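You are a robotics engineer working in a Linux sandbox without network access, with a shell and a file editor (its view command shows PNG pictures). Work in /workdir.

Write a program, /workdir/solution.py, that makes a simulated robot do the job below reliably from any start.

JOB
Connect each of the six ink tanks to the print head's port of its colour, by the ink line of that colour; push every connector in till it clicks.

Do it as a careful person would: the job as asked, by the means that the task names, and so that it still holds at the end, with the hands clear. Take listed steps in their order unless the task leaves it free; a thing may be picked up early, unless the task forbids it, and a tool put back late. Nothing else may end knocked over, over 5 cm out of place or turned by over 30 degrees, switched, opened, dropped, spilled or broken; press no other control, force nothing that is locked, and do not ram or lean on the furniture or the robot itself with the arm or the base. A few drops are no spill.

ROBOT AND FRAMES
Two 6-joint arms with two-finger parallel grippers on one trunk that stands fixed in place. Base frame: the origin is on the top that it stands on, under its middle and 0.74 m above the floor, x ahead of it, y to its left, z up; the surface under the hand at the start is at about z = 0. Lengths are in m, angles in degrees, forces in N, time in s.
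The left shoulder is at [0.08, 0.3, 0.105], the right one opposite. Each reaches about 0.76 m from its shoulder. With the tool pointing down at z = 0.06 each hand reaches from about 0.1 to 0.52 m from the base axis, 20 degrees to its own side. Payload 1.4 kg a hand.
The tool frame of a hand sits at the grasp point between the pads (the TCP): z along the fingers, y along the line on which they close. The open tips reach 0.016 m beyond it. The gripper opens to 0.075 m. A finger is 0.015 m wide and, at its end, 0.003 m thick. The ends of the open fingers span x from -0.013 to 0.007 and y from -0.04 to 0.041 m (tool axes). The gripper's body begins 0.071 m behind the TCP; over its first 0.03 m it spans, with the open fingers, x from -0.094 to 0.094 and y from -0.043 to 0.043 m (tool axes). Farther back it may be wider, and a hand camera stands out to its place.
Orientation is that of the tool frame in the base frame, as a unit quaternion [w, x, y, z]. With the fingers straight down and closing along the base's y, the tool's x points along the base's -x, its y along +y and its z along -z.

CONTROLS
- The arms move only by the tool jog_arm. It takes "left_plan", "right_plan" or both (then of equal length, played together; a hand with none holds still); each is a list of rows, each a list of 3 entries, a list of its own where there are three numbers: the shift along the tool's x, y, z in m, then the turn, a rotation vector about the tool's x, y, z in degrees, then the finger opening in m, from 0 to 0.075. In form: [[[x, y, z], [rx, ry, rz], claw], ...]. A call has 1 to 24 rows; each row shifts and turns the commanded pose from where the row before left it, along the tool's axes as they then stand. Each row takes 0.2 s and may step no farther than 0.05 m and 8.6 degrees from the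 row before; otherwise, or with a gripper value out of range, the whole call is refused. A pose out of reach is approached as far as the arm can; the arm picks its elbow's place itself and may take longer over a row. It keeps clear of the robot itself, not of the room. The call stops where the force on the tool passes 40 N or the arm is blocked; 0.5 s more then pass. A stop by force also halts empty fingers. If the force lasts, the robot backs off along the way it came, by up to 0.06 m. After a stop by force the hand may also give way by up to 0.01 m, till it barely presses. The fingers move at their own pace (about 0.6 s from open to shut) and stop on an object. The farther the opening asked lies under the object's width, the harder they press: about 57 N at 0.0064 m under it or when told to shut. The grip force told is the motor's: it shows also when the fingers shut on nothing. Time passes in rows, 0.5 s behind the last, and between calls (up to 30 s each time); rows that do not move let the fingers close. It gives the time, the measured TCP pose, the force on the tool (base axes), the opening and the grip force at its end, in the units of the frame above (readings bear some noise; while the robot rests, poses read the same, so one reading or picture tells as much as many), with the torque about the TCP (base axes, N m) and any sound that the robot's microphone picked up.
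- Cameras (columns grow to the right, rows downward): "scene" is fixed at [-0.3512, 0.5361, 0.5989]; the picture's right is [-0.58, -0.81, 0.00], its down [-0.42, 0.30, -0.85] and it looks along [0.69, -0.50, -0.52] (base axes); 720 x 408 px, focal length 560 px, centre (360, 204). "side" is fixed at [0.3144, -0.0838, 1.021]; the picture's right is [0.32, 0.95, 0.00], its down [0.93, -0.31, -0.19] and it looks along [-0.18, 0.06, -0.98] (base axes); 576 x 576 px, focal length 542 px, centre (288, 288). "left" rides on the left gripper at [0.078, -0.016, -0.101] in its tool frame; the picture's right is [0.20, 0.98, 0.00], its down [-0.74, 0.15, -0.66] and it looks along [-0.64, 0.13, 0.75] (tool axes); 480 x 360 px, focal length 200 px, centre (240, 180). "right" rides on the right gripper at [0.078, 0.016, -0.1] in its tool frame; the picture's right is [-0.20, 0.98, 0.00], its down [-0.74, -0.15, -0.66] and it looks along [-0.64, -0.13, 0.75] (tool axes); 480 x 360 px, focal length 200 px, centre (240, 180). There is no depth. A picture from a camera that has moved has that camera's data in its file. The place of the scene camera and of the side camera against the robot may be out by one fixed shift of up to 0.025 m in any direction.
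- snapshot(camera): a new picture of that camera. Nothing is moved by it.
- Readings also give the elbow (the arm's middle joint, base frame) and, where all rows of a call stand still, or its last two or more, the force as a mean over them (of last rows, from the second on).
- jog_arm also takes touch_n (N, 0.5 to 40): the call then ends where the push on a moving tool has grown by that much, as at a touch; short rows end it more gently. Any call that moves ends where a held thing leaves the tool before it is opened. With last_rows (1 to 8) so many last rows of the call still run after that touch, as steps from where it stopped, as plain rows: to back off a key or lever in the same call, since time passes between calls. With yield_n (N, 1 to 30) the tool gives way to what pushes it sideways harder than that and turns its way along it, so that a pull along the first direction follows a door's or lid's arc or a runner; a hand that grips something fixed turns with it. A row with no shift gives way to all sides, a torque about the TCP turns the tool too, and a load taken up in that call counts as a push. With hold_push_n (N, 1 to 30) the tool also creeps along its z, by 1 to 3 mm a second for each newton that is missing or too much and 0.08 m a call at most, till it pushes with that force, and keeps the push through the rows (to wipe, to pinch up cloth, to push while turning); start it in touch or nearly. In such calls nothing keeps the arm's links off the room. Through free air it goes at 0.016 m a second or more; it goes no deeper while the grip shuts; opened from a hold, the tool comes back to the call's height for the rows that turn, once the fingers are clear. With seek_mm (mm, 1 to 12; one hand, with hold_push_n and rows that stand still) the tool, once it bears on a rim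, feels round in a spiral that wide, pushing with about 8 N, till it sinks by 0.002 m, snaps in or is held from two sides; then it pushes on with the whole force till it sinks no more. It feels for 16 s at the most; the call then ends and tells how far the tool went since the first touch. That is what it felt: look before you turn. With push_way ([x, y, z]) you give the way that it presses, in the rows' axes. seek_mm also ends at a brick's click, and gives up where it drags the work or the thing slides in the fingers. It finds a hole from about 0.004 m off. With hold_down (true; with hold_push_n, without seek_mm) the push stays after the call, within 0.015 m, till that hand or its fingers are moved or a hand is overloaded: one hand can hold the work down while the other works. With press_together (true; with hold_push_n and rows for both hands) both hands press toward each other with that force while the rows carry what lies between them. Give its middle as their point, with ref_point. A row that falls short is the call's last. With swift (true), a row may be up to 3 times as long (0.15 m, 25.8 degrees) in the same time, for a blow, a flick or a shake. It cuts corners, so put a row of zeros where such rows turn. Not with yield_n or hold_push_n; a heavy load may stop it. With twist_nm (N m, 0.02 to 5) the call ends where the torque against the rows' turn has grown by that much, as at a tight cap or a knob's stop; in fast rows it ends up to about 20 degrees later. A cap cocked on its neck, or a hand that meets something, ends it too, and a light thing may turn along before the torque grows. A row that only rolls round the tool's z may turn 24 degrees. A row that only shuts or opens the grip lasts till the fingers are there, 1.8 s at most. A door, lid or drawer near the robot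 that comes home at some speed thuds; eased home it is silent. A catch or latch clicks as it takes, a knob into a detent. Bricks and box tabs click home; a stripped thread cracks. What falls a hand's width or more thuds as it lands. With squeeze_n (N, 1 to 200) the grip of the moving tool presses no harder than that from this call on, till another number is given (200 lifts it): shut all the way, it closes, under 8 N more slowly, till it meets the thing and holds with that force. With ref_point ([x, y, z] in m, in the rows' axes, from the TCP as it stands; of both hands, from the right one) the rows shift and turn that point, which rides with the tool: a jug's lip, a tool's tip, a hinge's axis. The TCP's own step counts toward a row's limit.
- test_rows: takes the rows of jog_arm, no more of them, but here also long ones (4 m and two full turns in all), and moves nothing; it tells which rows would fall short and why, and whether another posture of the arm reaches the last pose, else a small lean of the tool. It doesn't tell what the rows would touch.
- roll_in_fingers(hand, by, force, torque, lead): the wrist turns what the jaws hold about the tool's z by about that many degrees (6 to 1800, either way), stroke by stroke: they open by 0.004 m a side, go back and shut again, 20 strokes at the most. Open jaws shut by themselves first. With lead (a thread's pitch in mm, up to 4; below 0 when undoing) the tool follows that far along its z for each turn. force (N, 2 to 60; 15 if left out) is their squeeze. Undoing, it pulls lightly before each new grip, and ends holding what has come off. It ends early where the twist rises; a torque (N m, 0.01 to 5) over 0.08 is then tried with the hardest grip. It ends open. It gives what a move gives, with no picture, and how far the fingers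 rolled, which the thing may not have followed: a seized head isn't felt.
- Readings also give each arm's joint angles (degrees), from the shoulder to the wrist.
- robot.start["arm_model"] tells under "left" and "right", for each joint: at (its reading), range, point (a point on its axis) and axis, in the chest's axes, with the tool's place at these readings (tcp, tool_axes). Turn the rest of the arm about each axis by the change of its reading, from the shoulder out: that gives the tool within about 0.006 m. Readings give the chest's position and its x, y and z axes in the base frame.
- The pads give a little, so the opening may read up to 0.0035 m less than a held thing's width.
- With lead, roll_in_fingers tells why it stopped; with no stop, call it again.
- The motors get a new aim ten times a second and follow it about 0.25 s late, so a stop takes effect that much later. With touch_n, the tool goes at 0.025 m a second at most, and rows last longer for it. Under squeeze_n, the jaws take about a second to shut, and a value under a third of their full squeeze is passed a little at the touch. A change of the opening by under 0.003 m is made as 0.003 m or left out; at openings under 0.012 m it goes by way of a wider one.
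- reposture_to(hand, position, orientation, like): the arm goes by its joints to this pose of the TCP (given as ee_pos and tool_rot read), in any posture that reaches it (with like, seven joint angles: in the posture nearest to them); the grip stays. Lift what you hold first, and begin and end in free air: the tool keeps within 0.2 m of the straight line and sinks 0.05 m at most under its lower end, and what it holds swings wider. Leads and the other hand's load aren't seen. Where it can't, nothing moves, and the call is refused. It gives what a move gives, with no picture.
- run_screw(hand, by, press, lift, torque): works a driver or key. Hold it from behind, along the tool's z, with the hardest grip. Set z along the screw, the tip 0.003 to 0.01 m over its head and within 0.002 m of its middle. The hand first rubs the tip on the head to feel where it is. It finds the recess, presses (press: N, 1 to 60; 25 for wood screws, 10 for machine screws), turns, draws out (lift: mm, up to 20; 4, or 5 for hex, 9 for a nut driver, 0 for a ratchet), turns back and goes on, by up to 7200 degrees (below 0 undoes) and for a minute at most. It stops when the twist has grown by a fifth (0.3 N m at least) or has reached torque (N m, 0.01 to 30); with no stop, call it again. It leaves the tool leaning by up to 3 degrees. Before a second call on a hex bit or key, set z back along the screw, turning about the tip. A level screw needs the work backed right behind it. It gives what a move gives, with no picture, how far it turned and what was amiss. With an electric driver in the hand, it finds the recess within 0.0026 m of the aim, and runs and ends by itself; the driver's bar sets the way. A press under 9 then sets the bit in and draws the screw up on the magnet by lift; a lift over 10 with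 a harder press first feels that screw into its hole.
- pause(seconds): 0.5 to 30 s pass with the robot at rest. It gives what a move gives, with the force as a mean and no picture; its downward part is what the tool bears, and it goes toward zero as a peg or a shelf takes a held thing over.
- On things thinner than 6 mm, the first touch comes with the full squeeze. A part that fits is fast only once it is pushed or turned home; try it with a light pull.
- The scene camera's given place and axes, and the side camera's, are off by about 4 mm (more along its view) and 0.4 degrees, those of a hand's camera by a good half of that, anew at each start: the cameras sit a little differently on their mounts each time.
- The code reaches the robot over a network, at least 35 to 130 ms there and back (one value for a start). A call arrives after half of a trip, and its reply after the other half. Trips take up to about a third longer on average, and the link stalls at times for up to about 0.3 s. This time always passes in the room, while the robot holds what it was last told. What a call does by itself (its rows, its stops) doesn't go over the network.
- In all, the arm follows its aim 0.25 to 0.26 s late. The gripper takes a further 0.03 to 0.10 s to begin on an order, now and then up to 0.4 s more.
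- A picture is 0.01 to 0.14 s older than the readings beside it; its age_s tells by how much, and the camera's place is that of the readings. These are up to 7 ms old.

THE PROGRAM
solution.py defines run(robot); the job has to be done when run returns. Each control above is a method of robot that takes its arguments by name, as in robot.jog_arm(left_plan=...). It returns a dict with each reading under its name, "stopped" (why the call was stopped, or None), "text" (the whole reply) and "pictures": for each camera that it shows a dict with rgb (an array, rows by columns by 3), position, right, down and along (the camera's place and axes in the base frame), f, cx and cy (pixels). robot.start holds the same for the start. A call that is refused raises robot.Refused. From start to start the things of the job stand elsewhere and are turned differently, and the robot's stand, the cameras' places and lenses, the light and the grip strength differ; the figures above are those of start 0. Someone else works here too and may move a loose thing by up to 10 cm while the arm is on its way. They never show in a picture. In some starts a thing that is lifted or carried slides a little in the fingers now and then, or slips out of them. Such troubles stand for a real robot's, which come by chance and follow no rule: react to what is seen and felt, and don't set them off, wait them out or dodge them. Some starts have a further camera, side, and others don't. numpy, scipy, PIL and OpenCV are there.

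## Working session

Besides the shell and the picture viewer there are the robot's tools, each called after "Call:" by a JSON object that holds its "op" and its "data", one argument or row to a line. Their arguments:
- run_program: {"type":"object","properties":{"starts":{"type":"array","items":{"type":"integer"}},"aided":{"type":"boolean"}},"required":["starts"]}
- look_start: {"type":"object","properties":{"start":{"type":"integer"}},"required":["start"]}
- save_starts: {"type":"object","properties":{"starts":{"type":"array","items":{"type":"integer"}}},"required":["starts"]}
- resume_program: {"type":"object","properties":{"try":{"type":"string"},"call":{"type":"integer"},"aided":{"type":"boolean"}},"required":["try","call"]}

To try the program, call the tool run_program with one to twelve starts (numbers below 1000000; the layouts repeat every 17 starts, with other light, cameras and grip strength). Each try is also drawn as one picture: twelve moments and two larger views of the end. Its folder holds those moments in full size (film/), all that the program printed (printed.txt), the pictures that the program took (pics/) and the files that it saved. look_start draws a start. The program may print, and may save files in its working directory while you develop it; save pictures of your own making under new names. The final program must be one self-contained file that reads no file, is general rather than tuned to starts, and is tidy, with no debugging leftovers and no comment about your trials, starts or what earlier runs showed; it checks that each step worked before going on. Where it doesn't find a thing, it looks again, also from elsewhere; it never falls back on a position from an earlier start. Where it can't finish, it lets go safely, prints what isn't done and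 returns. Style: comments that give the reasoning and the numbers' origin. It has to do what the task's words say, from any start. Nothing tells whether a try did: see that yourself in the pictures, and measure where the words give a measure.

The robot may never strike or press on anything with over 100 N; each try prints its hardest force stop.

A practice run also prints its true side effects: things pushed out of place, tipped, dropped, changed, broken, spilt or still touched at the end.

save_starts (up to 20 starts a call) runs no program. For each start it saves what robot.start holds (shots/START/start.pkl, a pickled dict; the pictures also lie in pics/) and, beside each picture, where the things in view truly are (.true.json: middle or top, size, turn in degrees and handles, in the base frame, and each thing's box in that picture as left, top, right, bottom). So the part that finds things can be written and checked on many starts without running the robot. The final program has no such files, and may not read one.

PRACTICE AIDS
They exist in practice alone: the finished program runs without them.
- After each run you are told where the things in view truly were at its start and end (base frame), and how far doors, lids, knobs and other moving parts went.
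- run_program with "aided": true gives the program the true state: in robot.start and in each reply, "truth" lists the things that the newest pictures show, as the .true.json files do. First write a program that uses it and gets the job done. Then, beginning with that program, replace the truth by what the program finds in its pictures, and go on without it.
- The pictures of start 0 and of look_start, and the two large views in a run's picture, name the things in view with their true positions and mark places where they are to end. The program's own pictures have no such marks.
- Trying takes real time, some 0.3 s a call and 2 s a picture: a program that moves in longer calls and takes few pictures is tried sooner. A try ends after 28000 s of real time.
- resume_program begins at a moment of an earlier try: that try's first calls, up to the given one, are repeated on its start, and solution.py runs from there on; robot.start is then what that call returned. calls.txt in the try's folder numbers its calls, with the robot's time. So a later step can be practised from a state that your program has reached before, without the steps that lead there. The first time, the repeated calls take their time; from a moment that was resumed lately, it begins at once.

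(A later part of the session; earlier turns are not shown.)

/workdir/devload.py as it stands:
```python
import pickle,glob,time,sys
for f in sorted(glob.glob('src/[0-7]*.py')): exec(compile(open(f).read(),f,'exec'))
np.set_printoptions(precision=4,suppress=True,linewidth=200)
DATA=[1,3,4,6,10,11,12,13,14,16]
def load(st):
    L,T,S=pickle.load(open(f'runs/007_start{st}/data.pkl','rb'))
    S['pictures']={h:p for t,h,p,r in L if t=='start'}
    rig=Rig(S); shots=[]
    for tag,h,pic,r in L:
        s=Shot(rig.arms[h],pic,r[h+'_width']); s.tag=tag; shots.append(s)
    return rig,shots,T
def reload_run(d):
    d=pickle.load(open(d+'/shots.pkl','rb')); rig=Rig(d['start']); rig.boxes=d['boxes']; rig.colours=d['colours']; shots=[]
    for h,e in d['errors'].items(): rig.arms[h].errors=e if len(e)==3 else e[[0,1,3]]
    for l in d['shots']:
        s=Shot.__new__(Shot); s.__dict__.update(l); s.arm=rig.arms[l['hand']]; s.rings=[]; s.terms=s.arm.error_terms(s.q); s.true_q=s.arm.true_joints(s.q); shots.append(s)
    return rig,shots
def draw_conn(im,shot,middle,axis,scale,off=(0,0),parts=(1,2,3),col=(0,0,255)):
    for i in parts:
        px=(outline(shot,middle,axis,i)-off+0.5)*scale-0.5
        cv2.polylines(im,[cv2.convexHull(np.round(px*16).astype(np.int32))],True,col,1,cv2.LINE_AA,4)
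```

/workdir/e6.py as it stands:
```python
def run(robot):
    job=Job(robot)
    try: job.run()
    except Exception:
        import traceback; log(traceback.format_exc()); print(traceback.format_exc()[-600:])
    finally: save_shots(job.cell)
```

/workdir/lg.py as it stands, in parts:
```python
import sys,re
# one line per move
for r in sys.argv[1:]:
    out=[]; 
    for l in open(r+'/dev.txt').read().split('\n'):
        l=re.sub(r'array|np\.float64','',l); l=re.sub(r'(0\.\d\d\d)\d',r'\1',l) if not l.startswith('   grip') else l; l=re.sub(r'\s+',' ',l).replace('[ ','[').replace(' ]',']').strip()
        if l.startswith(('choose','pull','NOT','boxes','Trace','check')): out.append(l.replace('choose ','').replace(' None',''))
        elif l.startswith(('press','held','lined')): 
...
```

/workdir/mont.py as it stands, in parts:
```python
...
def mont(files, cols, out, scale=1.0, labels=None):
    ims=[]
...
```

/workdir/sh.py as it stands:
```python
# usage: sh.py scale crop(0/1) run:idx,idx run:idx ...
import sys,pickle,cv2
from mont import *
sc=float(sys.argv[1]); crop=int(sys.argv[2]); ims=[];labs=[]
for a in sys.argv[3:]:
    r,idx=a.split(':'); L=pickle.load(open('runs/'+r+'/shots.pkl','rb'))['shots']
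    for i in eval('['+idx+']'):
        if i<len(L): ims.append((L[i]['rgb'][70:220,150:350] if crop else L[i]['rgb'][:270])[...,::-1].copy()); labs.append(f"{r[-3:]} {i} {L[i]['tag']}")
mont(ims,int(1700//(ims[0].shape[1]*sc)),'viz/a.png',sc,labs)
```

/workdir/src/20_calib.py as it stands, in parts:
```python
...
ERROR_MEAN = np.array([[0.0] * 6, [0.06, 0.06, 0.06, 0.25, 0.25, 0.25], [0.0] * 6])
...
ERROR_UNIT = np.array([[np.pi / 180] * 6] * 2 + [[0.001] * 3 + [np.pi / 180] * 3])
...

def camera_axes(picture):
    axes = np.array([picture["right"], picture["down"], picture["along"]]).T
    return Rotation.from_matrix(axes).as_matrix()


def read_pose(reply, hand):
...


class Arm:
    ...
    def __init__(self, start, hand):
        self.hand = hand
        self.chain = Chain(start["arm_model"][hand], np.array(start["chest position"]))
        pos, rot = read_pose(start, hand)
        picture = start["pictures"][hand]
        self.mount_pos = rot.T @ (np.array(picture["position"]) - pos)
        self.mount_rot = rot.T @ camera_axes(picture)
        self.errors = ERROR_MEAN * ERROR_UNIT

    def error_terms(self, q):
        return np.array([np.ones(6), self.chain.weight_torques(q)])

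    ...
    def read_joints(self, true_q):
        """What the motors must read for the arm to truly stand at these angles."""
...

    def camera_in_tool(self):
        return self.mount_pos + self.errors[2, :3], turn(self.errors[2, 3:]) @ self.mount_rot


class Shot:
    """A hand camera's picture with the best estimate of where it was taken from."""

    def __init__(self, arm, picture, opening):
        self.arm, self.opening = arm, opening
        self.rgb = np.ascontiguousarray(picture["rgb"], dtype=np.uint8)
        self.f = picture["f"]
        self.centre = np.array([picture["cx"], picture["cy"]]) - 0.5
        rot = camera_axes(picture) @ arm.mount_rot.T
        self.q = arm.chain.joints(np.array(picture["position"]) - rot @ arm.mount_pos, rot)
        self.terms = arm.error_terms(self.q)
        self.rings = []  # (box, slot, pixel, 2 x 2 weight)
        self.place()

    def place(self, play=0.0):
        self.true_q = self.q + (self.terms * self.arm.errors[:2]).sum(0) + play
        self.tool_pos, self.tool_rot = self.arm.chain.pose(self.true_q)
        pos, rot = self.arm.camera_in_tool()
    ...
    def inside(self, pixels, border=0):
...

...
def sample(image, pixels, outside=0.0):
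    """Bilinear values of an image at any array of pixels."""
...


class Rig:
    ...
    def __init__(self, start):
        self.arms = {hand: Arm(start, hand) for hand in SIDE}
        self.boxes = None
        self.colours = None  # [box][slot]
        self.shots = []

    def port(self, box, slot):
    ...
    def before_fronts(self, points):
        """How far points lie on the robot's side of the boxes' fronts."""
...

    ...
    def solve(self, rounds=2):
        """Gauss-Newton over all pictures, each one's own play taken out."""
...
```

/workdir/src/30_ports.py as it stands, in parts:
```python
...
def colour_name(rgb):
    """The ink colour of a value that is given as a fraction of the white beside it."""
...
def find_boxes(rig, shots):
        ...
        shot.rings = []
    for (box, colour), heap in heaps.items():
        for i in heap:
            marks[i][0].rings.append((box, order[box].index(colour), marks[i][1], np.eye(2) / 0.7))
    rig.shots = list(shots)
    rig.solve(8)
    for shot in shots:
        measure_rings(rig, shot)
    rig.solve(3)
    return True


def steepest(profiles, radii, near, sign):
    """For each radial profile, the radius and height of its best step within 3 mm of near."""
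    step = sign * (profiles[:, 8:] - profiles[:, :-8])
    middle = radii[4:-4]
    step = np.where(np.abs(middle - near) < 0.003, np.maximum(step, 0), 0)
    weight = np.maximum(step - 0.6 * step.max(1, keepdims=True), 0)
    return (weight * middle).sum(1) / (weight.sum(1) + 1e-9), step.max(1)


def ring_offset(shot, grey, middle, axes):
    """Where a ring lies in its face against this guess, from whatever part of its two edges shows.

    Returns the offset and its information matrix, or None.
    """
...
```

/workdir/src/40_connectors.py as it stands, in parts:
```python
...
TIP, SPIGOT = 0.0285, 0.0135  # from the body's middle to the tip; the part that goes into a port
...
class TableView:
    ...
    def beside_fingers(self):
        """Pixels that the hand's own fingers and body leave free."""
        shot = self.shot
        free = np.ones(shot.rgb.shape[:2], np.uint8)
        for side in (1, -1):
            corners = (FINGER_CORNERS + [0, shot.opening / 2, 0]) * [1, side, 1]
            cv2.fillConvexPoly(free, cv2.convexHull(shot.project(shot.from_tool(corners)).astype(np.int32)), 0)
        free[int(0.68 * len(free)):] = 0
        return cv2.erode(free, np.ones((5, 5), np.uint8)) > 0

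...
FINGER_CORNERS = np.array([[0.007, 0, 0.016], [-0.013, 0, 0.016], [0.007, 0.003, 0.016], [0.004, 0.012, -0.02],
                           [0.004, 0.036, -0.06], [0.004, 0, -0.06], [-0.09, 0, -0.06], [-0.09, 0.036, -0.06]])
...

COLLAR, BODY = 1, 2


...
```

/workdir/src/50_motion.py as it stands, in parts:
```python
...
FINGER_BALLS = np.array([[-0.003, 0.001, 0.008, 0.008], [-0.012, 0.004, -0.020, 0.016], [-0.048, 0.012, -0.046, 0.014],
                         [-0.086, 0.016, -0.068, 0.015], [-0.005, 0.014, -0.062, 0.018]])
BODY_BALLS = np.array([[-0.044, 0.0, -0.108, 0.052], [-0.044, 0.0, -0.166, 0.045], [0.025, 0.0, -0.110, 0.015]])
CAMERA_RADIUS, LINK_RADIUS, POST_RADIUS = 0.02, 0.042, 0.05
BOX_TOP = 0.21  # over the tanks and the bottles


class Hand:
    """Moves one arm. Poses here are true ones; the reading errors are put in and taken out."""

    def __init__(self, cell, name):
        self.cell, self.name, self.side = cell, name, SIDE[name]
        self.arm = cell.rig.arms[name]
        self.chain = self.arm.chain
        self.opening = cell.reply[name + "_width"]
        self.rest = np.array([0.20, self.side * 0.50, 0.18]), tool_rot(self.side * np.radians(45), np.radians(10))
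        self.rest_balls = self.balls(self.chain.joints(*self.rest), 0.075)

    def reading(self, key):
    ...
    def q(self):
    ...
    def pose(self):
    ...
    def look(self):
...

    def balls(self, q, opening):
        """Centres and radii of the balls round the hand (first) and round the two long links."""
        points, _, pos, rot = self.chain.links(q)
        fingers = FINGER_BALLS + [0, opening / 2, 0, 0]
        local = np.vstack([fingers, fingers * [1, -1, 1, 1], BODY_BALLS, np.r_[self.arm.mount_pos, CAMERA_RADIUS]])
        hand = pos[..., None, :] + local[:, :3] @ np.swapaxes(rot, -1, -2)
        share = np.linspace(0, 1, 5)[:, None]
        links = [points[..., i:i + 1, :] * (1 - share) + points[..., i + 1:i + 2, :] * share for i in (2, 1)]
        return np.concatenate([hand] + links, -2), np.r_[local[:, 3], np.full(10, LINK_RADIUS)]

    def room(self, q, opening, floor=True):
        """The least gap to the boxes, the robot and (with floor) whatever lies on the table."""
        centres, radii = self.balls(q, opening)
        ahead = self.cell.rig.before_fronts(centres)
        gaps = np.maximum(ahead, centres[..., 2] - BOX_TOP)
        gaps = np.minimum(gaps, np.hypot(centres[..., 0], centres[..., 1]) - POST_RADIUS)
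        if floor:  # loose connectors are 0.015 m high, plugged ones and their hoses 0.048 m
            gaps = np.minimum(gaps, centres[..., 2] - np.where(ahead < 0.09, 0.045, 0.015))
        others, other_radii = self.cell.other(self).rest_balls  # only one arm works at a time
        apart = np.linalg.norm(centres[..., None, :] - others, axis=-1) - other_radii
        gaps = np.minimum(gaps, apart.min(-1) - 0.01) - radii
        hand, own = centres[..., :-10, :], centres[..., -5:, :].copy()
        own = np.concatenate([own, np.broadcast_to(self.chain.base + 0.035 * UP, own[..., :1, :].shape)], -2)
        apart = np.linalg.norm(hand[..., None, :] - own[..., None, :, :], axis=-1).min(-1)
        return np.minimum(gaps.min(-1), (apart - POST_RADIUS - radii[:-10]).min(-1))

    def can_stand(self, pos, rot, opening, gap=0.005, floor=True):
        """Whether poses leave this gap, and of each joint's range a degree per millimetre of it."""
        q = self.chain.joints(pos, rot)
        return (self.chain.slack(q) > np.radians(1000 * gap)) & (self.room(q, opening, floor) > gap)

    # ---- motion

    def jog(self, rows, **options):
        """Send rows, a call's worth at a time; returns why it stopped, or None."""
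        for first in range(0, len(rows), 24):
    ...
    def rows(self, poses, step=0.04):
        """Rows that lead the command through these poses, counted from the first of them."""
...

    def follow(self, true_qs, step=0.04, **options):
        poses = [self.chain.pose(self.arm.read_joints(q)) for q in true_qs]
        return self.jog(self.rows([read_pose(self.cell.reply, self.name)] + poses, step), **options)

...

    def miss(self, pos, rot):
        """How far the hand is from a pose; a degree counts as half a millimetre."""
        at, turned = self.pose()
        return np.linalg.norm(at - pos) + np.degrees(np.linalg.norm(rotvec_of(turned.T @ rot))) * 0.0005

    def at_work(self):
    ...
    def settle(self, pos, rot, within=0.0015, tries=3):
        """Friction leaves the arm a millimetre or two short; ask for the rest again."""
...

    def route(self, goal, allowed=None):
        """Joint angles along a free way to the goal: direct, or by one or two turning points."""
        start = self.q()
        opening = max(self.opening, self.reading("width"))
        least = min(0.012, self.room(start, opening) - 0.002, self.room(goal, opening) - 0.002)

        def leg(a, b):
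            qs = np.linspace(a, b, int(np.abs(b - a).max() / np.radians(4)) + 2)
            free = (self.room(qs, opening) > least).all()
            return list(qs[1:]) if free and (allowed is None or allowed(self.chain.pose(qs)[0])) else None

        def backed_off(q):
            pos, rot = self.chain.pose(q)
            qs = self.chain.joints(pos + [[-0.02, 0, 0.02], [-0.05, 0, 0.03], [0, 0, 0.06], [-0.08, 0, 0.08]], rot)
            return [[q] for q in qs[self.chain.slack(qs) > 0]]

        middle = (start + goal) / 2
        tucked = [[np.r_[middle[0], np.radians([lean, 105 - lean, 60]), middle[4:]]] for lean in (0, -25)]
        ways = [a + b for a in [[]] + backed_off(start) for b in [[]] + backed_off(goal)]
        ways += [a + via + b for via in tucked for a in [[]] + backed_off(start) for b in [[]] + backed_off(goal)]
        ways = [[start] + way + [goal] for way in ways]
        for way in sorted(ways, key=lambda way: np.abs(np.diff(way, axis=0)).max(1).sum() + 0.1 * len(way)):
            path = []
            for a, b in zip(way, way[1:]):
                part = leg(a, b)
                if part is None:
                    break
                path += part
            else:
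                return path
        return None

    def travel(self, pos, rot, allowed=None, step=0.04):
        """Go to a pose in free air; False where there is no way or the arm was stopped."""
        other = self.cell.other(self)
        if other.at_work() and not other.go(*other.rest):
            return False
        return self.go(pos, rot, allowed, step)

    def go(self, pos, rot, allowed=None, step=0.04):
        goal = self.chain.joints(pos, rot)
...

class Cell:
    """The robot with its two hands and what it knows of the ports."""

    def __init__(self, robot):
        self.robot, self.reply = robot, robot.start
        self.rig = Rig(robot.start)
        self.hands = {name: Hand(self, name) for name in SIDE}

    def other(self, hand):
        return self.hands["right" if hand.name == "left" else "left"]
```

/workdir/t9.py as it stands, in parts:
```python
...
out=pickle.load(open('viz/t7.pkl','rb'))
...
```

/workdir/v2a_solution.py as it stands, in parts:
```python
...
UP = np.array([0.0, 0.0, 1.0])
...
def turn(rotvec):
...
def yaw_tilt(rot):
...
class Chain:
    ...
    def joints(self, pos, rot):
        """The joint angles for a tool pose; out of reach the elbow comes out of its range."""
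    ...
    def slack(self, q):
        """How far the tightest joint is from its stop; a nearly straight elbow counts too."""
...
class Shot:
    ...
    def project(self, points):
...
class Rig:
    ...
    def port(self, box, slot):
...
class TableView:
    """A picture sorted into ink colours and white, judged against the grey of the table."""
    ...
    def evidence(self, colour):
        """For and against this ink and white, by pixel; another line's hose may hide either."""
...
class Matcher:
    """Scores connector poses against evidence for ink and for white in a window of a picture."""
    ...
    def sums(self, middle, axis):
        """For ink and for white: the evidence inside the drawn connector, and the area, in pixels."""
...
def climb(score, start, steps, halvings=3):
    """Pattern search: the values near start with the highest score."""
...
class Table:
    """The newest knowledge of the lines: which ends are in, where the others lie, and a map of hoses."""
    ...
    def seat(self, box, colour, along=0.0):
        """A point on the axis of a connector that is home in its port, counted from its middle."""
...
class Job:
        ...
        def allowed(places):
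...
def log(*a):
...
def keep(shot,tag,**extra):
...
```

View /workdir/viz/a.png

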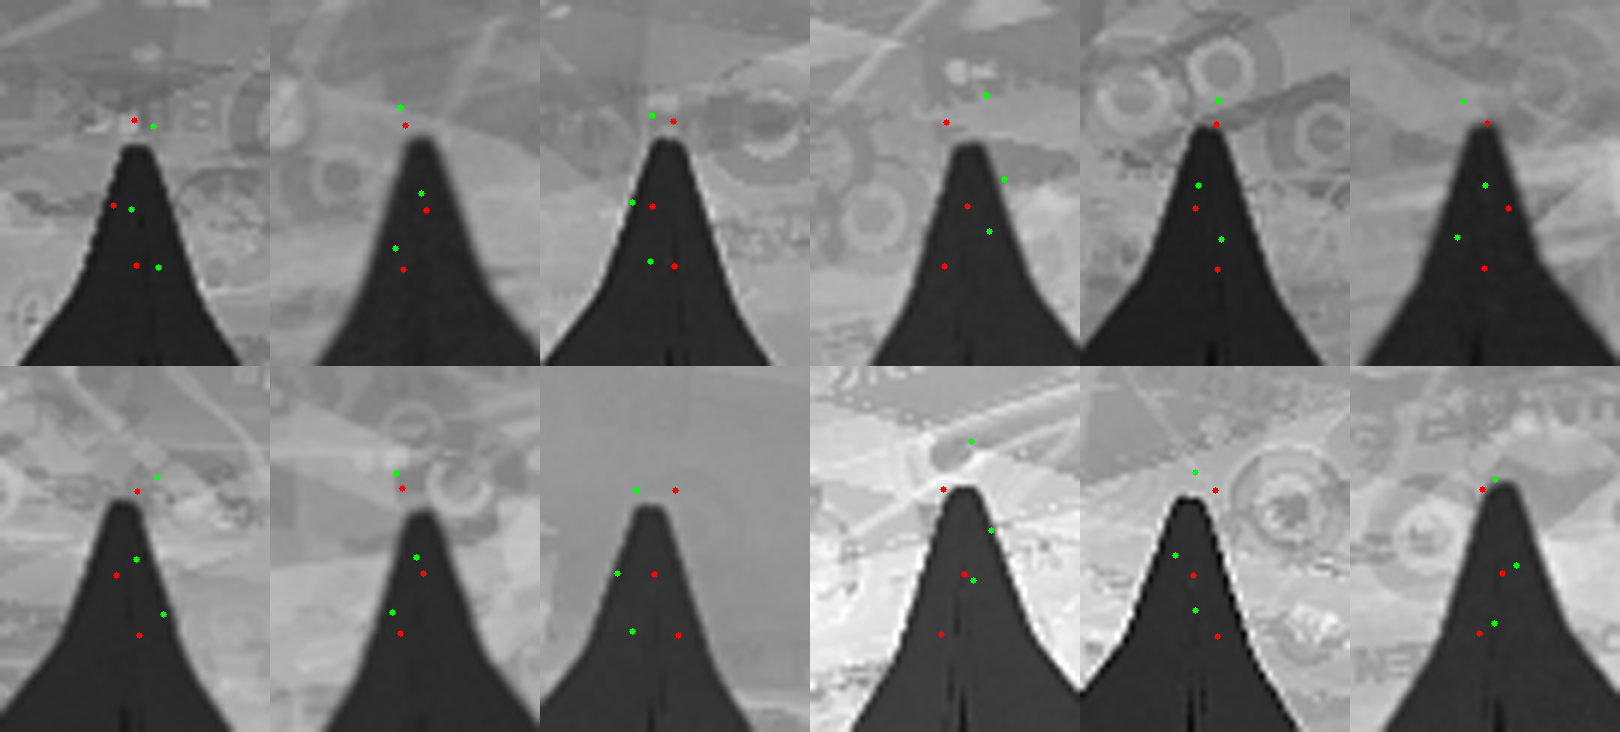

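```bash
cd /workdir && cat > t19.py <<'E'
exec(open('devload.py').read())
from mont import *
ims=[];labs=[]
def seat_gap(view,tb,box,colour):
    inward=tb.rig.inward(box); home=tb.seat(box,colour)
    m=Matcher(view.shot,view.evidence(colour),home)
    def score(v): return m.sums(home-v[0]*inward+v[1]*np.cross(UP,inward),inward)[0,0]
    best,_=climb(score,[0,0],[[0.004,0],[0,0.001]])
    s=m.sums(home-best[0]*inward+best[1]*np.cross(UP,inward),inward)
    return best,s[:,0]/s[:,1]+[0.5,0.35]
for r in sys.argv[1:]:
    rig,shots=reload_run('runs/'+r); tb=Table(rig)
    for i,s in enumerate([s for s in shots if s.tag=='final']):
        v=TableView(rig,s); box=i//2; out=[]; K=2.5
        im=cv2.resize(s.rgb[...,::-1],None,fx=K,fy=K,interpolation=cv2.INTER_CUBIC)
        for slot in range(3*(i%2),3*(i%2)+3):
            c=rig.colours[box][slot]; b,f=seat_gap(v,tb,box,c); out.append('%s %5.1f %4.1f %.2f %.2f'%(c[:3],*(b*1e3),*f))
            draw_conn(im,s,tb.seat(box,c),rig.inward(box),K,parts=(1,2))
        print(r[4:],' | '.join(out))
        u=s.project(rig.port(box,1+3*(i%2)))*K; ims.append(cv2.getRectSubPix(im,(420,240),(u[0],u[1]-40))); labs.append(r[4:])
mont(ims,4,'viz/a.png',1.0,labs)
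E
python3 t19.py 011_start1 011_start3 011_start12 011_start13
```

```text
start1 cya  -0.5 -1.6 0.55 0.53 | mag  -0.5 -0.9 0.85 0.43 | yel  -1.5 -2.0 0.92 0.36
start1 bla  -0.5 -1.2 0.67 0.38 | ora  -1.0 -0.6 0.85 0.32 | gre  -0.5  0.5 0.86 0.38
start1 mag  -3.0  0.1 0.82 0.46 | cya  -2.0  0.1 0.83 0.33 | bla  -2.0  7.5 0.59 0.12
start1 yel  -2.0 -0.5 0.91 0.25 | gre   0.0 -0.1 0.70 0.40 | ora  -1.5  1.5 0.65 0.40
start3 cya   0.0 -1.2 0.53 0.51 | mag  -0.5 -0.1 0.88 0.45 | yel   0.5 -0.8 0.83 0.51
start3 bla   0.0 -0.1 0.62 0.48 | ora   0.0 -0.5 0.91 0.34 | gre   0.0  0.5 0.84 0.59
start3 mag  -0.5  0.1 0.85 0.53 | cya   0.0  0.6 0.86 0.38 | bla   0.5 -0.2 0.52 0.34
start3 yel  -2.0  0.6 0.90 0.35 | gre   0.0  1.0 0.80 0.29 | ora   0.0  2.0 0.52 0.42
start12 cya  -1.0 -1.1 0.50 0.31 | mag   0.0  0.0 0.50 0.35 | yel  -1.0 -1.0 0.87 0.36
start12 bla  -0.5  0.2 0.84 0.52 | ora -18.5 13.0 0.50 0.36 | gre   0.0 -0.2 0.52 0.39
start12 mag   0.0 -0.2 0.89 0.45 | cya  -1.0  0.0 0.88 0.30 | bla   0.0  1.0 0.55 0.43
start12 yel   0.5  0.5 0.90 0.47 | gre   0.5  0.0 0.85 0.35 | ora  -0.5  0.4 0.53 0.45
start13 cya  -1.5 -2.1 0.52 0.39 | mag  -0.5 -0.1 0.91 0.39 | yel   0.5 -0.2 0.92 0.44
start13 bla   0.5  0.5 0.55 0.40 | ora   0.0  0.2 0.89 0.34 | gre  -1.0 -0.1 0.89 0.43
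start13 mag  -0.5  0.1 0.84 0.46 | cya   1.0  0.1 0.86 0.36 | bla   0.0  0.0 0.56 0.45
start13 yel  -1.5  0.8 0.88 0.40 | gre  -1.0  0.1 0.84 0.36 | ora  -1.0  1.5 0.56 0.47
```

View /workdir/viz/a.png

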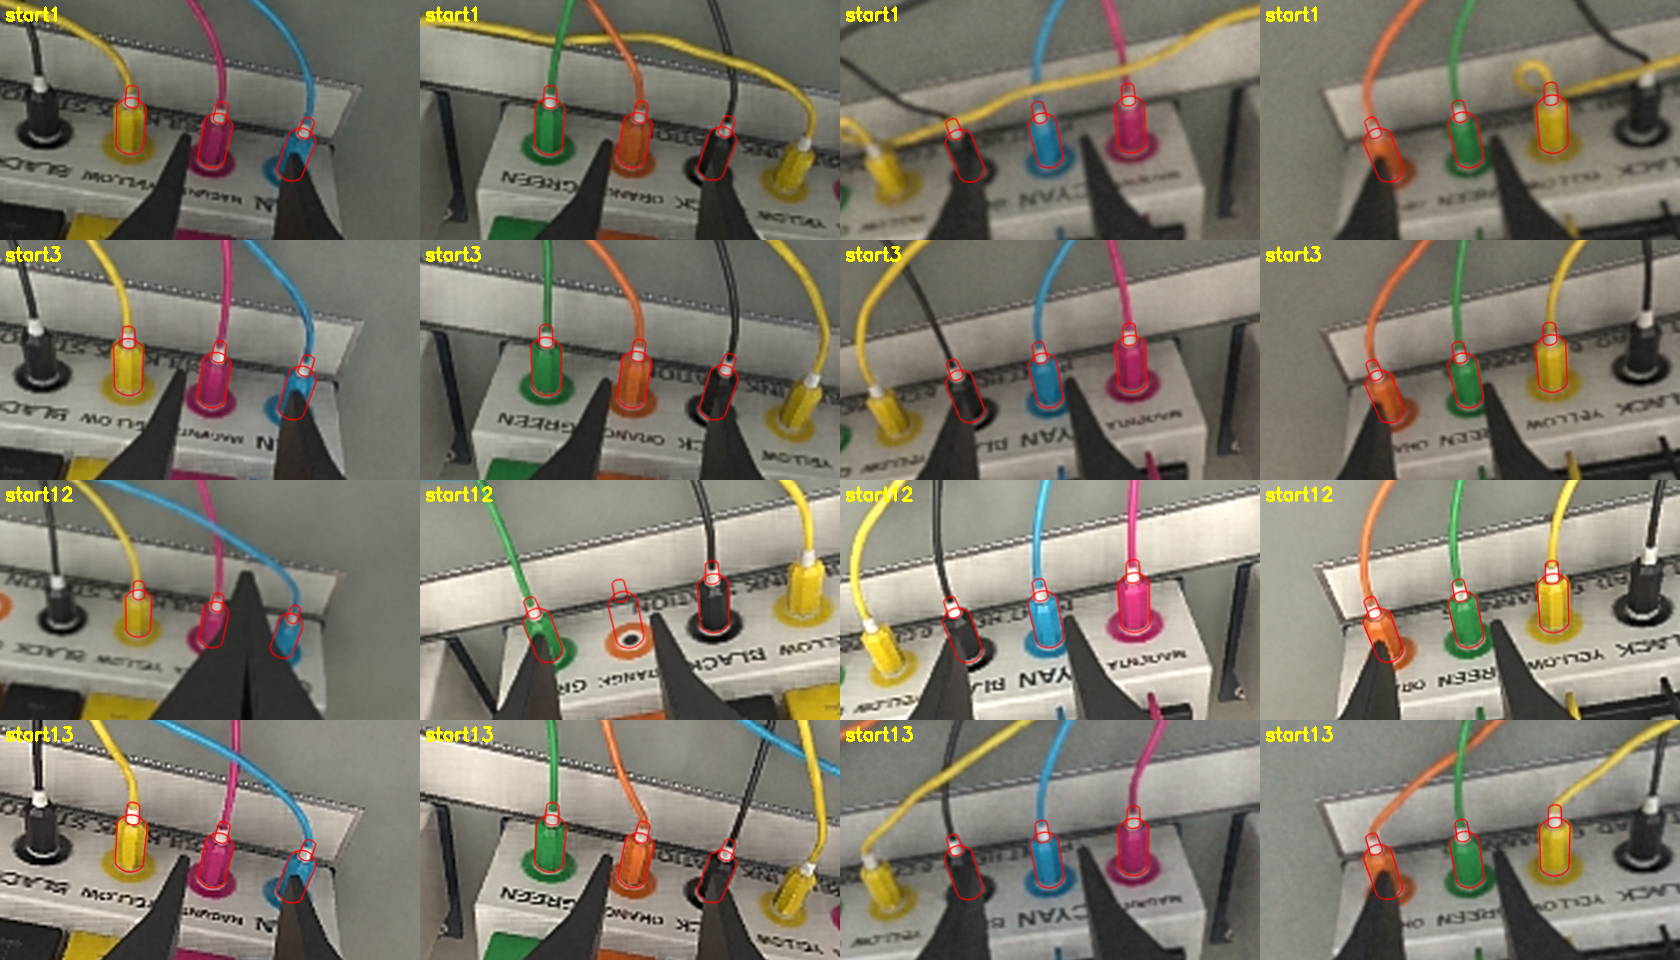

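```bash
cd /workdir && python3 lg.py runs/011_start1 | grep -i "yellow\|NOT" | cut -c1-230; python3 sh.py 0.85 0 011_start1:69,70,71,72,73,74,75,76
```

```text
yellow cost 5.2 [0.174 0.179] 87 box 0 left [180. 0.] (([0.2 , 0.359]), 90) tangle 0.0 dist 1.7 t 67.0 # 16 |sT 0.6 d0.1 g13.8 d0.5
yellow cost 3.2 [0.202 0.360] 90 box 0 left [0. 43.] tangle 0.0 dist 3.2 t 173.2 # 23 |sT 4.4 d0.5 g14.0 L!15 OK
yellow cost 6.7 [0.169 -0.180] -90 box 1 right [180. 0.] (([0.3 , -0.240]), -60) tangle 0.0 dist 2.8 t 585.4 # 54 |sT 9.7 <not possible>
yellow cost 10.0 [0.177 -0.183] -144 box 1 left [180. -15.] (([0.26 , -0.153]), 0) tangle 0.0 dist 0.8 t 787.0 # 70 |sT 1.8 d0.4 g14.7 d0.9
yellow cost 0.6 [0.253 -0.138] 66 box 1 right [0. 43.] tangle 0.0 dist 0.6 t 838.8 # 72 |sT 2.8 d-0.3 g14.5 L!15 OK
```

View /workdir/viz/a.png

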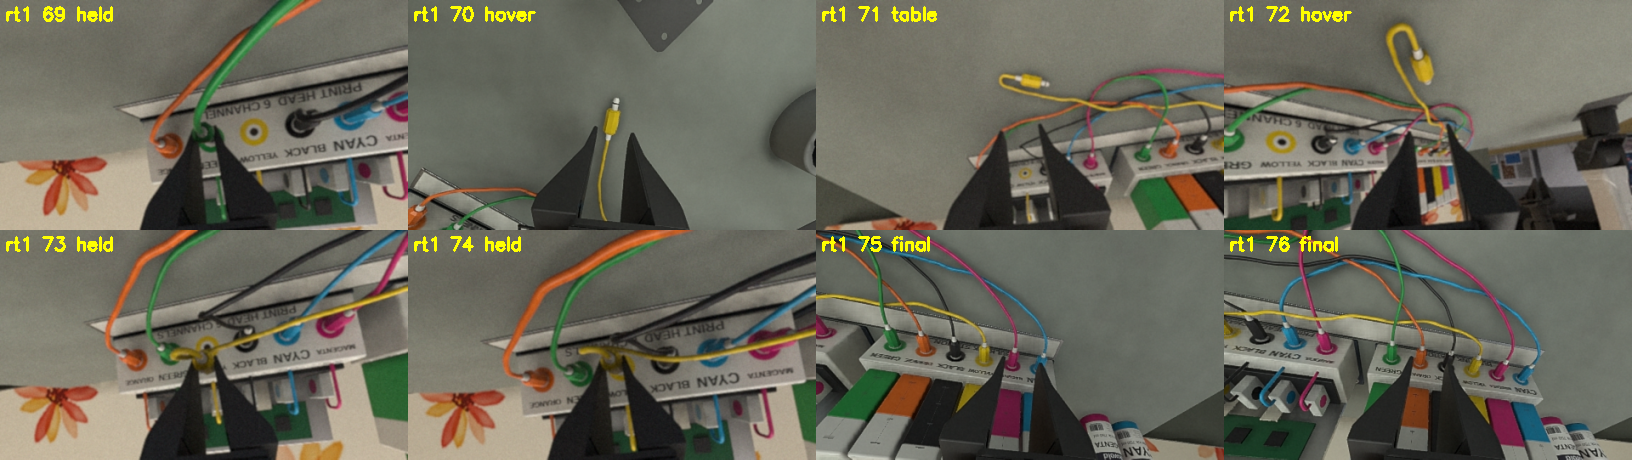

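```bash
cd /workdir && cp -r src src_v2 && python3 - <<'E'
def sub(f,old,new):
    s=open(f).read(); assert s.count(old)==1,(f,old[:50],s.count(old)); open(f,'w').write(s.replace(old,new))
def between(f,a,b,new):
    s=open(f).read(); i=s.index(a); j=s.index(b,i) if b else len(s); open(f,'w').write(s[:i]+new+s[j:])
f='src/20_calib.py'
sub(f,'''

def camera_axes(picture):''','''FINGERTIP = np.array([0.0053, 0.0, 0.016])          # the apex that shut fingers show to their camera; tool axes


def camera_axes(picture):''')
sub(f,'''        self.errors = ERROR_MEAN * ERROR_UNIT

''','''        self.errors = ERROR_MEAN * ERROR_UNIT
        self.fingertip = (FINGERTIP - self.mount_pos) @ self.mount_rot  # in the camera's axes

''')
sub(f,'''@ self.mount_rot


class Shot:''','''@ self.mount_rot

    def finger_shift(self):
        """How far the fingers are from their nominal place in tool axes, judged from the fitted camera."""
        pos, rot = self.camera_in_tool()
        return pos + rot @ self.fingertip - FINGERTIP

    def measure_fingertip(self, shots):
        """Shut fingers are the one dark wedge that stays put in all pictures of their hand."""
        centre, scale = shots[0].centre, shots[0].f / self.fingertip[2]
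        left, top = np.round(centre + scale * self.fingertip[:2]).astype(int) - [20, 12]
        light = np.percentile([shot.rgb[top:top + 32, left:left + 41].max(2) for shot in shots], 80, axis=0)
        dark = light < (light.min() + np.median(light[:8])) / 2
        above = np.flatnonzero(dark.sum(1) < 3)
        if len(above) and 3 < above[-1] < 22:
            column = np.nonzero(dark[above[-1] + 1:above[-1] + 6])[1].mean()
            self.fingertip[:2] = ([left + column, top + above[-1] + 0.5] - centre) / scale


class Shot:''')
sub(f,'''        self.colours = None  # [box][slot]
''','''        self.colours = None  # [box][slot]
        self.tanks = None    # the box that carries the tanks
''')
f='src/40_connectors.py'
sub(f,"corners = (FINGER_CORNERS + [0, shot.opening / 2, 0]) * [1, side, 1]","corners = (FINGER_CORNERS + [0, shot.opening / 2, 0]) * [1, side, 1] + shot.arm.finger_shift()")
sub(f,'''COLLAR, BODY = 1, 2
''','''def fit_seated(view, colour, home, inward):
    """How far a connector stands out from its home in a port, and the share of its ink that shows."""
    matcher = Matcher(view.shot, view.evidence(colour), home)
    trials = [(*matcher.sums(home - gap * inward + aside * np.cross(UP, inward), inward)[0], gap)
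              for gap in np.arange(-0.003, SPIGOT, 0.001) for aside in np.arange(-0.002, 0.0021, 0.001)]
    total, area, gap = max(trials)
    return gap, 0.5 + total / max(area, 1)


COLLAR, BODY = 1, 2
''')
f='src/30_ports.py'
sub(f,'''    rig.solve(3)
    return True
''','''    rig.solve(3)
    rig.tanks = max((0, 1), key=lambda box: ink_above(rig, box, shots))
    return True


def ink_above(rig, box, shots):
    """How coloured the front is 0.07 m over a box's ports: the tanks show their ink there."""
    inward, values = rig.inward(box), []
    for slot in range(6):
        points = rig.port(box, slot) + 0.012 * inward + 0.07 * UP + np.outer(np.arange(-0.012, 0.013, 0.004), np.cross(UP, inward))
        for shot in shots:
            pixels = shot.project(points)
            if rig.colours[box][slot] != "black" and shot.inside(pixels).all():
                rgb = np.median(sample(shot.rgb, pixels[None])[0], 0)
                values.append(np.ptp(rgb) > 0.35 * rgb.max() and colour_name(rgb / rgb.max()) == rig.colours[box][slot])
    return np.mean(values or [0])
''')
f='src/50_motion.py'
between(f,"CAMERA_RADIUS, LINK","class Hand:",'''CAMERA_RADIUS, LINK_RADIUS, POST_RADIUS = 0.02, 0.042, 0.05
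MOTOR_OUT, MOTOR_RADIUS = 0.066, 0.039  # the wrist's yaw motor stands out along its axis
# The boxes seen from the side, as steps: how far behind the front each begins, its top, and
# whether it is only on the tanks' side. Bases, the head's pipes, tanks, caps and bottles, the head's board.
STEPS = [(0.0, 0.087, False), (0.008, 0.135, False), (0.008, 0.205, True), (0.04, 0.24, True), (0.08, 0.24, False)]
HOSE_TOP = 0.045  # plugged hoses leave their ports at 0.04 m and sag from there
MOST_LAG = 0.018  # the soft wrist gives 0.003 to 0.005 m a newton, so this tells a pull of about 5 N


''')
between(f,"    def balls(self","    def can_stand",'''    def balls(self, q, opening):
        """Centres and radii of the balls round the hand (first) and round the two long links."""
        points, axes, pos, rot = self.chain.links(q)
        fingers = FINGER_BALLS + [0, opening / 2, 0, 0]
        local = np.vstack([fingers, fingers * [1, -1, 1, 1], BODY_BALLS, np.r_[self.arm.mount_pos, CAMERA_RADIUS]])
        hand = pos[..., None, :] + local[:, :3] @ np.swapaxes(rot, -1, -2)
        motor = points[..., 4:5, :] - MOTOR_OUT * axes[..., 4:5, :]
        share = np.linspace(0, 1, 5)[:, None]
        links = [points[..., i:i + 1, :] * (1 - share) + points[..., i + 1:i + 2, :] * share for i in (2, 1)]
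        return np.concatenate([hand, motor] + links, -2), np.r_[local[:, 3], MOTOR_RADIUS, np.full(10, LINK_RADIUS)]

    def box_gaps(self, points):
        rig = self.cell.rig
        ahead, gaps = rig.before_fronts(points), np.inf
        aside = -np.inf if rig.tanks is None else (rig.boxes[:, 1].mean() - points[..., 1]) * (1 - 2 * rig.tanks) + 0.02
        for back, top, tanks_only in STEPS:
            beyond = np.stack(np.broadcast_arrays(ahead + back, points[..., 2] - top, aside if tanks_only else -np.inf))
            gaps = np.minimum(gaps, np.linalg.norm(np.maximum(beyond, 0), axis=0))
        return gaps

    def room(self, q, opening, floor=True):
        """The least gap to the boxes, the robot and (with floor) the lines."""
        centres, radii = self.balls(q, opening)
        gaps = np.minimum(self.box_gaps(centres), np.hypot(centres[..., 0], centres[..., 1]) - POST_RADIUS)
        if floor:
            gaps = np.minimum(gaps, centres[..., 2] - HOSE_TOP)
        others, other_radii = self.cell.other(self).rest_balls  # only one arm works at a time
        apart = np.linalg.norm(centres[..., None, :] - others, axis=-1) - other_radii
        gaps = np.minimum(gaps, apart.min(-1) - 0.01) - radii
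        hand, own = centres[..., :-10, :], centres[..., -5:, :]
        own = np.concatenate([own, np.broadcast_to(self.chain.base + 0.035 * UP, own[..., :1, :].shape)], -2)
        apart = np.linalg.norm(hand[..., None, :] - own[..., None, :, :], axis=-1).min(-1)
        return np.minimum(gaps.min(-1), (apart - POST_RADIUS - radii[:-10]).min(-1))

''')
sub(f,'''        self.rest = np''','''        self.towing = False  # whether a line is in the fingers
        self.rest = np''')
between(f,"    def follow(self","    def miss",'''    def tow(self, rows):
        """Send rows a few centimetres at a time, and take them all back where the line catches on something."""
        pos, rot = read_pose(self.cell.reply, self.name)
        sent, way = 0, 0.0
        lags = []  #dev
        for count, (shift, swing, _) in enumerate(rows, 1):
            pos, rot = pos + rot @ shift, rot @ turn(np.radians(swing))
            way += np.linalg.norm(shift) + 0.0005 * np.linalg.norm(swing)
            if way > 0.018 or count == len(rows):
                stopped = self.jog(rows[sent:count])
                sent, way = count, 0.0
                lags.append(round(1e3 * np.linalg.norm(self.reading("ee_pos") - pos)))  #dev
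                if stopped or np.linalg.norm(self.reading("ee_pos") - pos) > MOST_LAG:
                    log('   SNAG', lags, self.reading('ft_force')); keep(self.look(), 'snag')  #dev
                    back = [[(-turn(-np.radians(swing)) @ shift).tolist(), np.negative(swing).tolist(), opening]
                            for shift, swing, opening in rows[:sent][::-1]]
                    self.jog([] if stopped else back)
                    return "caught"
        log('   lag', max(lags))  #dev
        return None

    def follow(self, true_qs, step=0.04, **options):
        """Through these joint angles; returns why it stopped, or None."""
        poses = [read_pose(self.cell.reply, self.name)] + [self.chain.pose(self.arm.read_joints(q)) for q in true_qs]
        if self.towing and len(true_qs) > 1:
            return self.tow(self.rows(poses, 0.02))
        return self.jog(self.rows(poses, step), **options)

    def line(self, pos, rot, step=0.03, **options):
        """Straight to a pose close by; the caller knows that the way is free."""
        return self.follow([self.chain.joints(pos, rot)], step, **options)

''')
between(f,"    def route(self","class Cell:",'''    def route(self, goal, allowed=None):
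        """Joint angles along a free way to the goal: direct, or by a few turning points."""
        start = self.q()
        opening = max(self.opening, self.reading("width"))
        least = min(0.012, self.room(start, opening) - 0.002, self.room(goal, opening) - 0.002)

        def leg(a, b):
            qs = np.linspace(a, b, int(np.abs(b - a).max() / np.radians(4)) + 2)
            free = (self.room(qs, opening) > least).all()
            return list(qs[1:]) if free and (allowed is None or allowed(*self.chain.pose(qs))) else None

        def backed_off(q):
            pos, rot = self.chain.pose(q)
            qs = self.chain.joints(pos + [[-0.02, 0, 0.02], [-0.05, 0, 0.03], [0, 0, 0.06], [-0.08, 0, 0.08]], rot)
            return [[]] + [[q] for q in qs[self.chain.slack(qs) > 0]]

        middle = (start + goal) / 2
        tucked = [[np.r_[middle[0], np.radians([lean, 105 - lean, 60]), middle[4:]]] for lean in (0, -25)]
        ways = [a + via + b for via in [[]] + tucked for a in backed_off(start) for b in backed_off(goal)]
        places, rots = self.chain.pose(np.linspace(start, goal, 6))
        for rise in (0.0, 0.02):  # with the tool on a straight line
            straight = self.chain.joints(np.linspace(places[0], places[-1], 6) + rise * UP, rots)[1:-1]
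            ways += [list(straight)] if self.chain.slack(straight).min() > 0 else []
        ways = [[start] + way + [goal] for way in ways]
        for way in sorted(ways, key=lambda way: np.abs(np.diff(way, axis=0)).max(1).sum() + 0.1 * len(way)):
            path = []
            for a, b in zip(way, way[1:]):
                part = leg(a, b)
                if part is None:
                    break
                path += part
            else:
                return path
        return None

    def travel(self, pos, rot, allowed=None):
        """Go to a pose in free air, after the other arm has made room; False where that fails."""
        other = self.cell.other(self)
        if other.at_work() and not other.go(*other.rest):
            return False
        return self.go(pos, rot, allowed)

    def go(self, pos, rot, allowed=None):
        goal = self.chain.joints(pos, rot)
        path = self.route(goal, allowed) if self.chain.slack(goal) > 0 else None
        if path is None or self.follow(path) or self.miss(pos, rot) > 0.04:
            log('   go failed', self.name, pos, np.degrees(yaw_tilt(rot)).round(), 'no path' if path is None else '')  #dev
            return False
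        self.settle(pos, rot, 0.004, 2)
        return True


''')
E
./mk.sh e6.py; cat > t20.py <<'E'
exec(open('devload.py').read())
P=[]
for r in sorted(glob.glob('runs/011*'))+sorted(glob.glob('runs/009*')):
    rig,shots=reload_run(r); o=[]
    for h,a in rig.arms.items():
        n=a.fingertip.copy(); a.measure_fingertip([s for s in shots[:16] if s.arm is a]); P.append(a.mount_pos+a.mount_rot@a.fingertip)
        hs=np.array([x.held[0] for x in shots if x.tag=='held' and x.arm.hand==h])
        o.append((((a.fingertip-n)[:2]*1e3).round(1),(a.finger_shift()*1e3).round(1),len(hs) and (hs.mean(0)*1e3).round(1)))
    print(r[5:],*o[0],'|',*o[1],[round(ink_above(rig,b,shots[:16]),2) for b in (0,1)])
print(np.mean(P,0),np.std(P,0))
E
python3 t20.py
```

```text
built
011_start1 [0.6 1.2] [ 0.8 -1.8 -2.9] [-0.8 -0.9 15.1] | [ 1.5 -0. ] [-1.8  1.9 -1.5] [-0.9  1.5 13.9] [np.float64(0.72), np.float64(0.28)]
011_start12 [-2.6  0.1] [ 1.7  1.6 -2.4] 0 | [ 2.  -1.9] [-4.  -2.   0.4] [ 0.1 -1.3 13.3] [np.float64(0.77), np.float64(0.26)]
011_start13 [-2.6 -0.6] [ 0.9 -0.6 -4.4] [-0.1  0.3 14.6] | [ 2.  -2.5] [0.4 0.6 1.8] [ 1.   0.9 14.2] [np.float64(0.76), np.float64(0.32)]
011_start3 [-0.3  0.5] [-1.4  2.3  1. ] [-0.6  2.2 14.8] | [2.4 1. ] [-1.  -2.4 -5.3] [-0.1 -2.7 12.1] [np.float64(0.66), np.float64(0.26)]
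011_start4 [-0.7 -1.2] [-0.3 -1.  -2.6] [-0.5 -0.9 14.3] | [-0.8 -1.2] [ 0.3  2.1 -3.8] [-0.1  1.8 15.5] [np.float64(0.75), np.float64(0.36)]
011_start6 [-1.2 -0.6] [ 1.  -3.9 -4.7] [ 0.5 -2.8 13.4] | [1.9 1. ] [-1.1  2.5 -4.2] [-0.8  1.6 14.5] [np.float64(0.7), np.float64(0.37)]
009_start0 [-0.5 -0.8] [-1.4  1.5 -2.2] [-0.3  1.6 13.8] | [ 2.  -1.8] [ 1.9 -0.7  0.1] [ 0.5 -0.9 14. ] [np.float64(0.67), np.float64(0.27)]
009_start1 [0.5 1.2] [ 0.5 -1.2 -2.8] [ 1.4 -0.7 14.2] | [ 1.5 -0. ] [-1.7  1.3 -1.9] [ 0.2  1.  13.5] [np.float64(0.7), np.float64(0.28)]
009_start12 [-2.5  0.1] [ 1.6  1.4 -2.5] 0 | [ 2.  -1.9] [-3.9 -2.   0.3] [-0.6  1.6 12.1] [np.float64(0.77), np.float64(0.24)]
009_start4 [-0.7 -1.2] [-0.2 -1.  -2.6] [-0.1 -0.4 13.8] | [-0.7 -1.2] [ 0.7  2.1 -3.9] [-0.3  1.7 14.6] [np.float64(0.74), np.float64(0.38)]
[0.0054 0.0002 0.0163] [0.0008 0.0017 0.0007]
```

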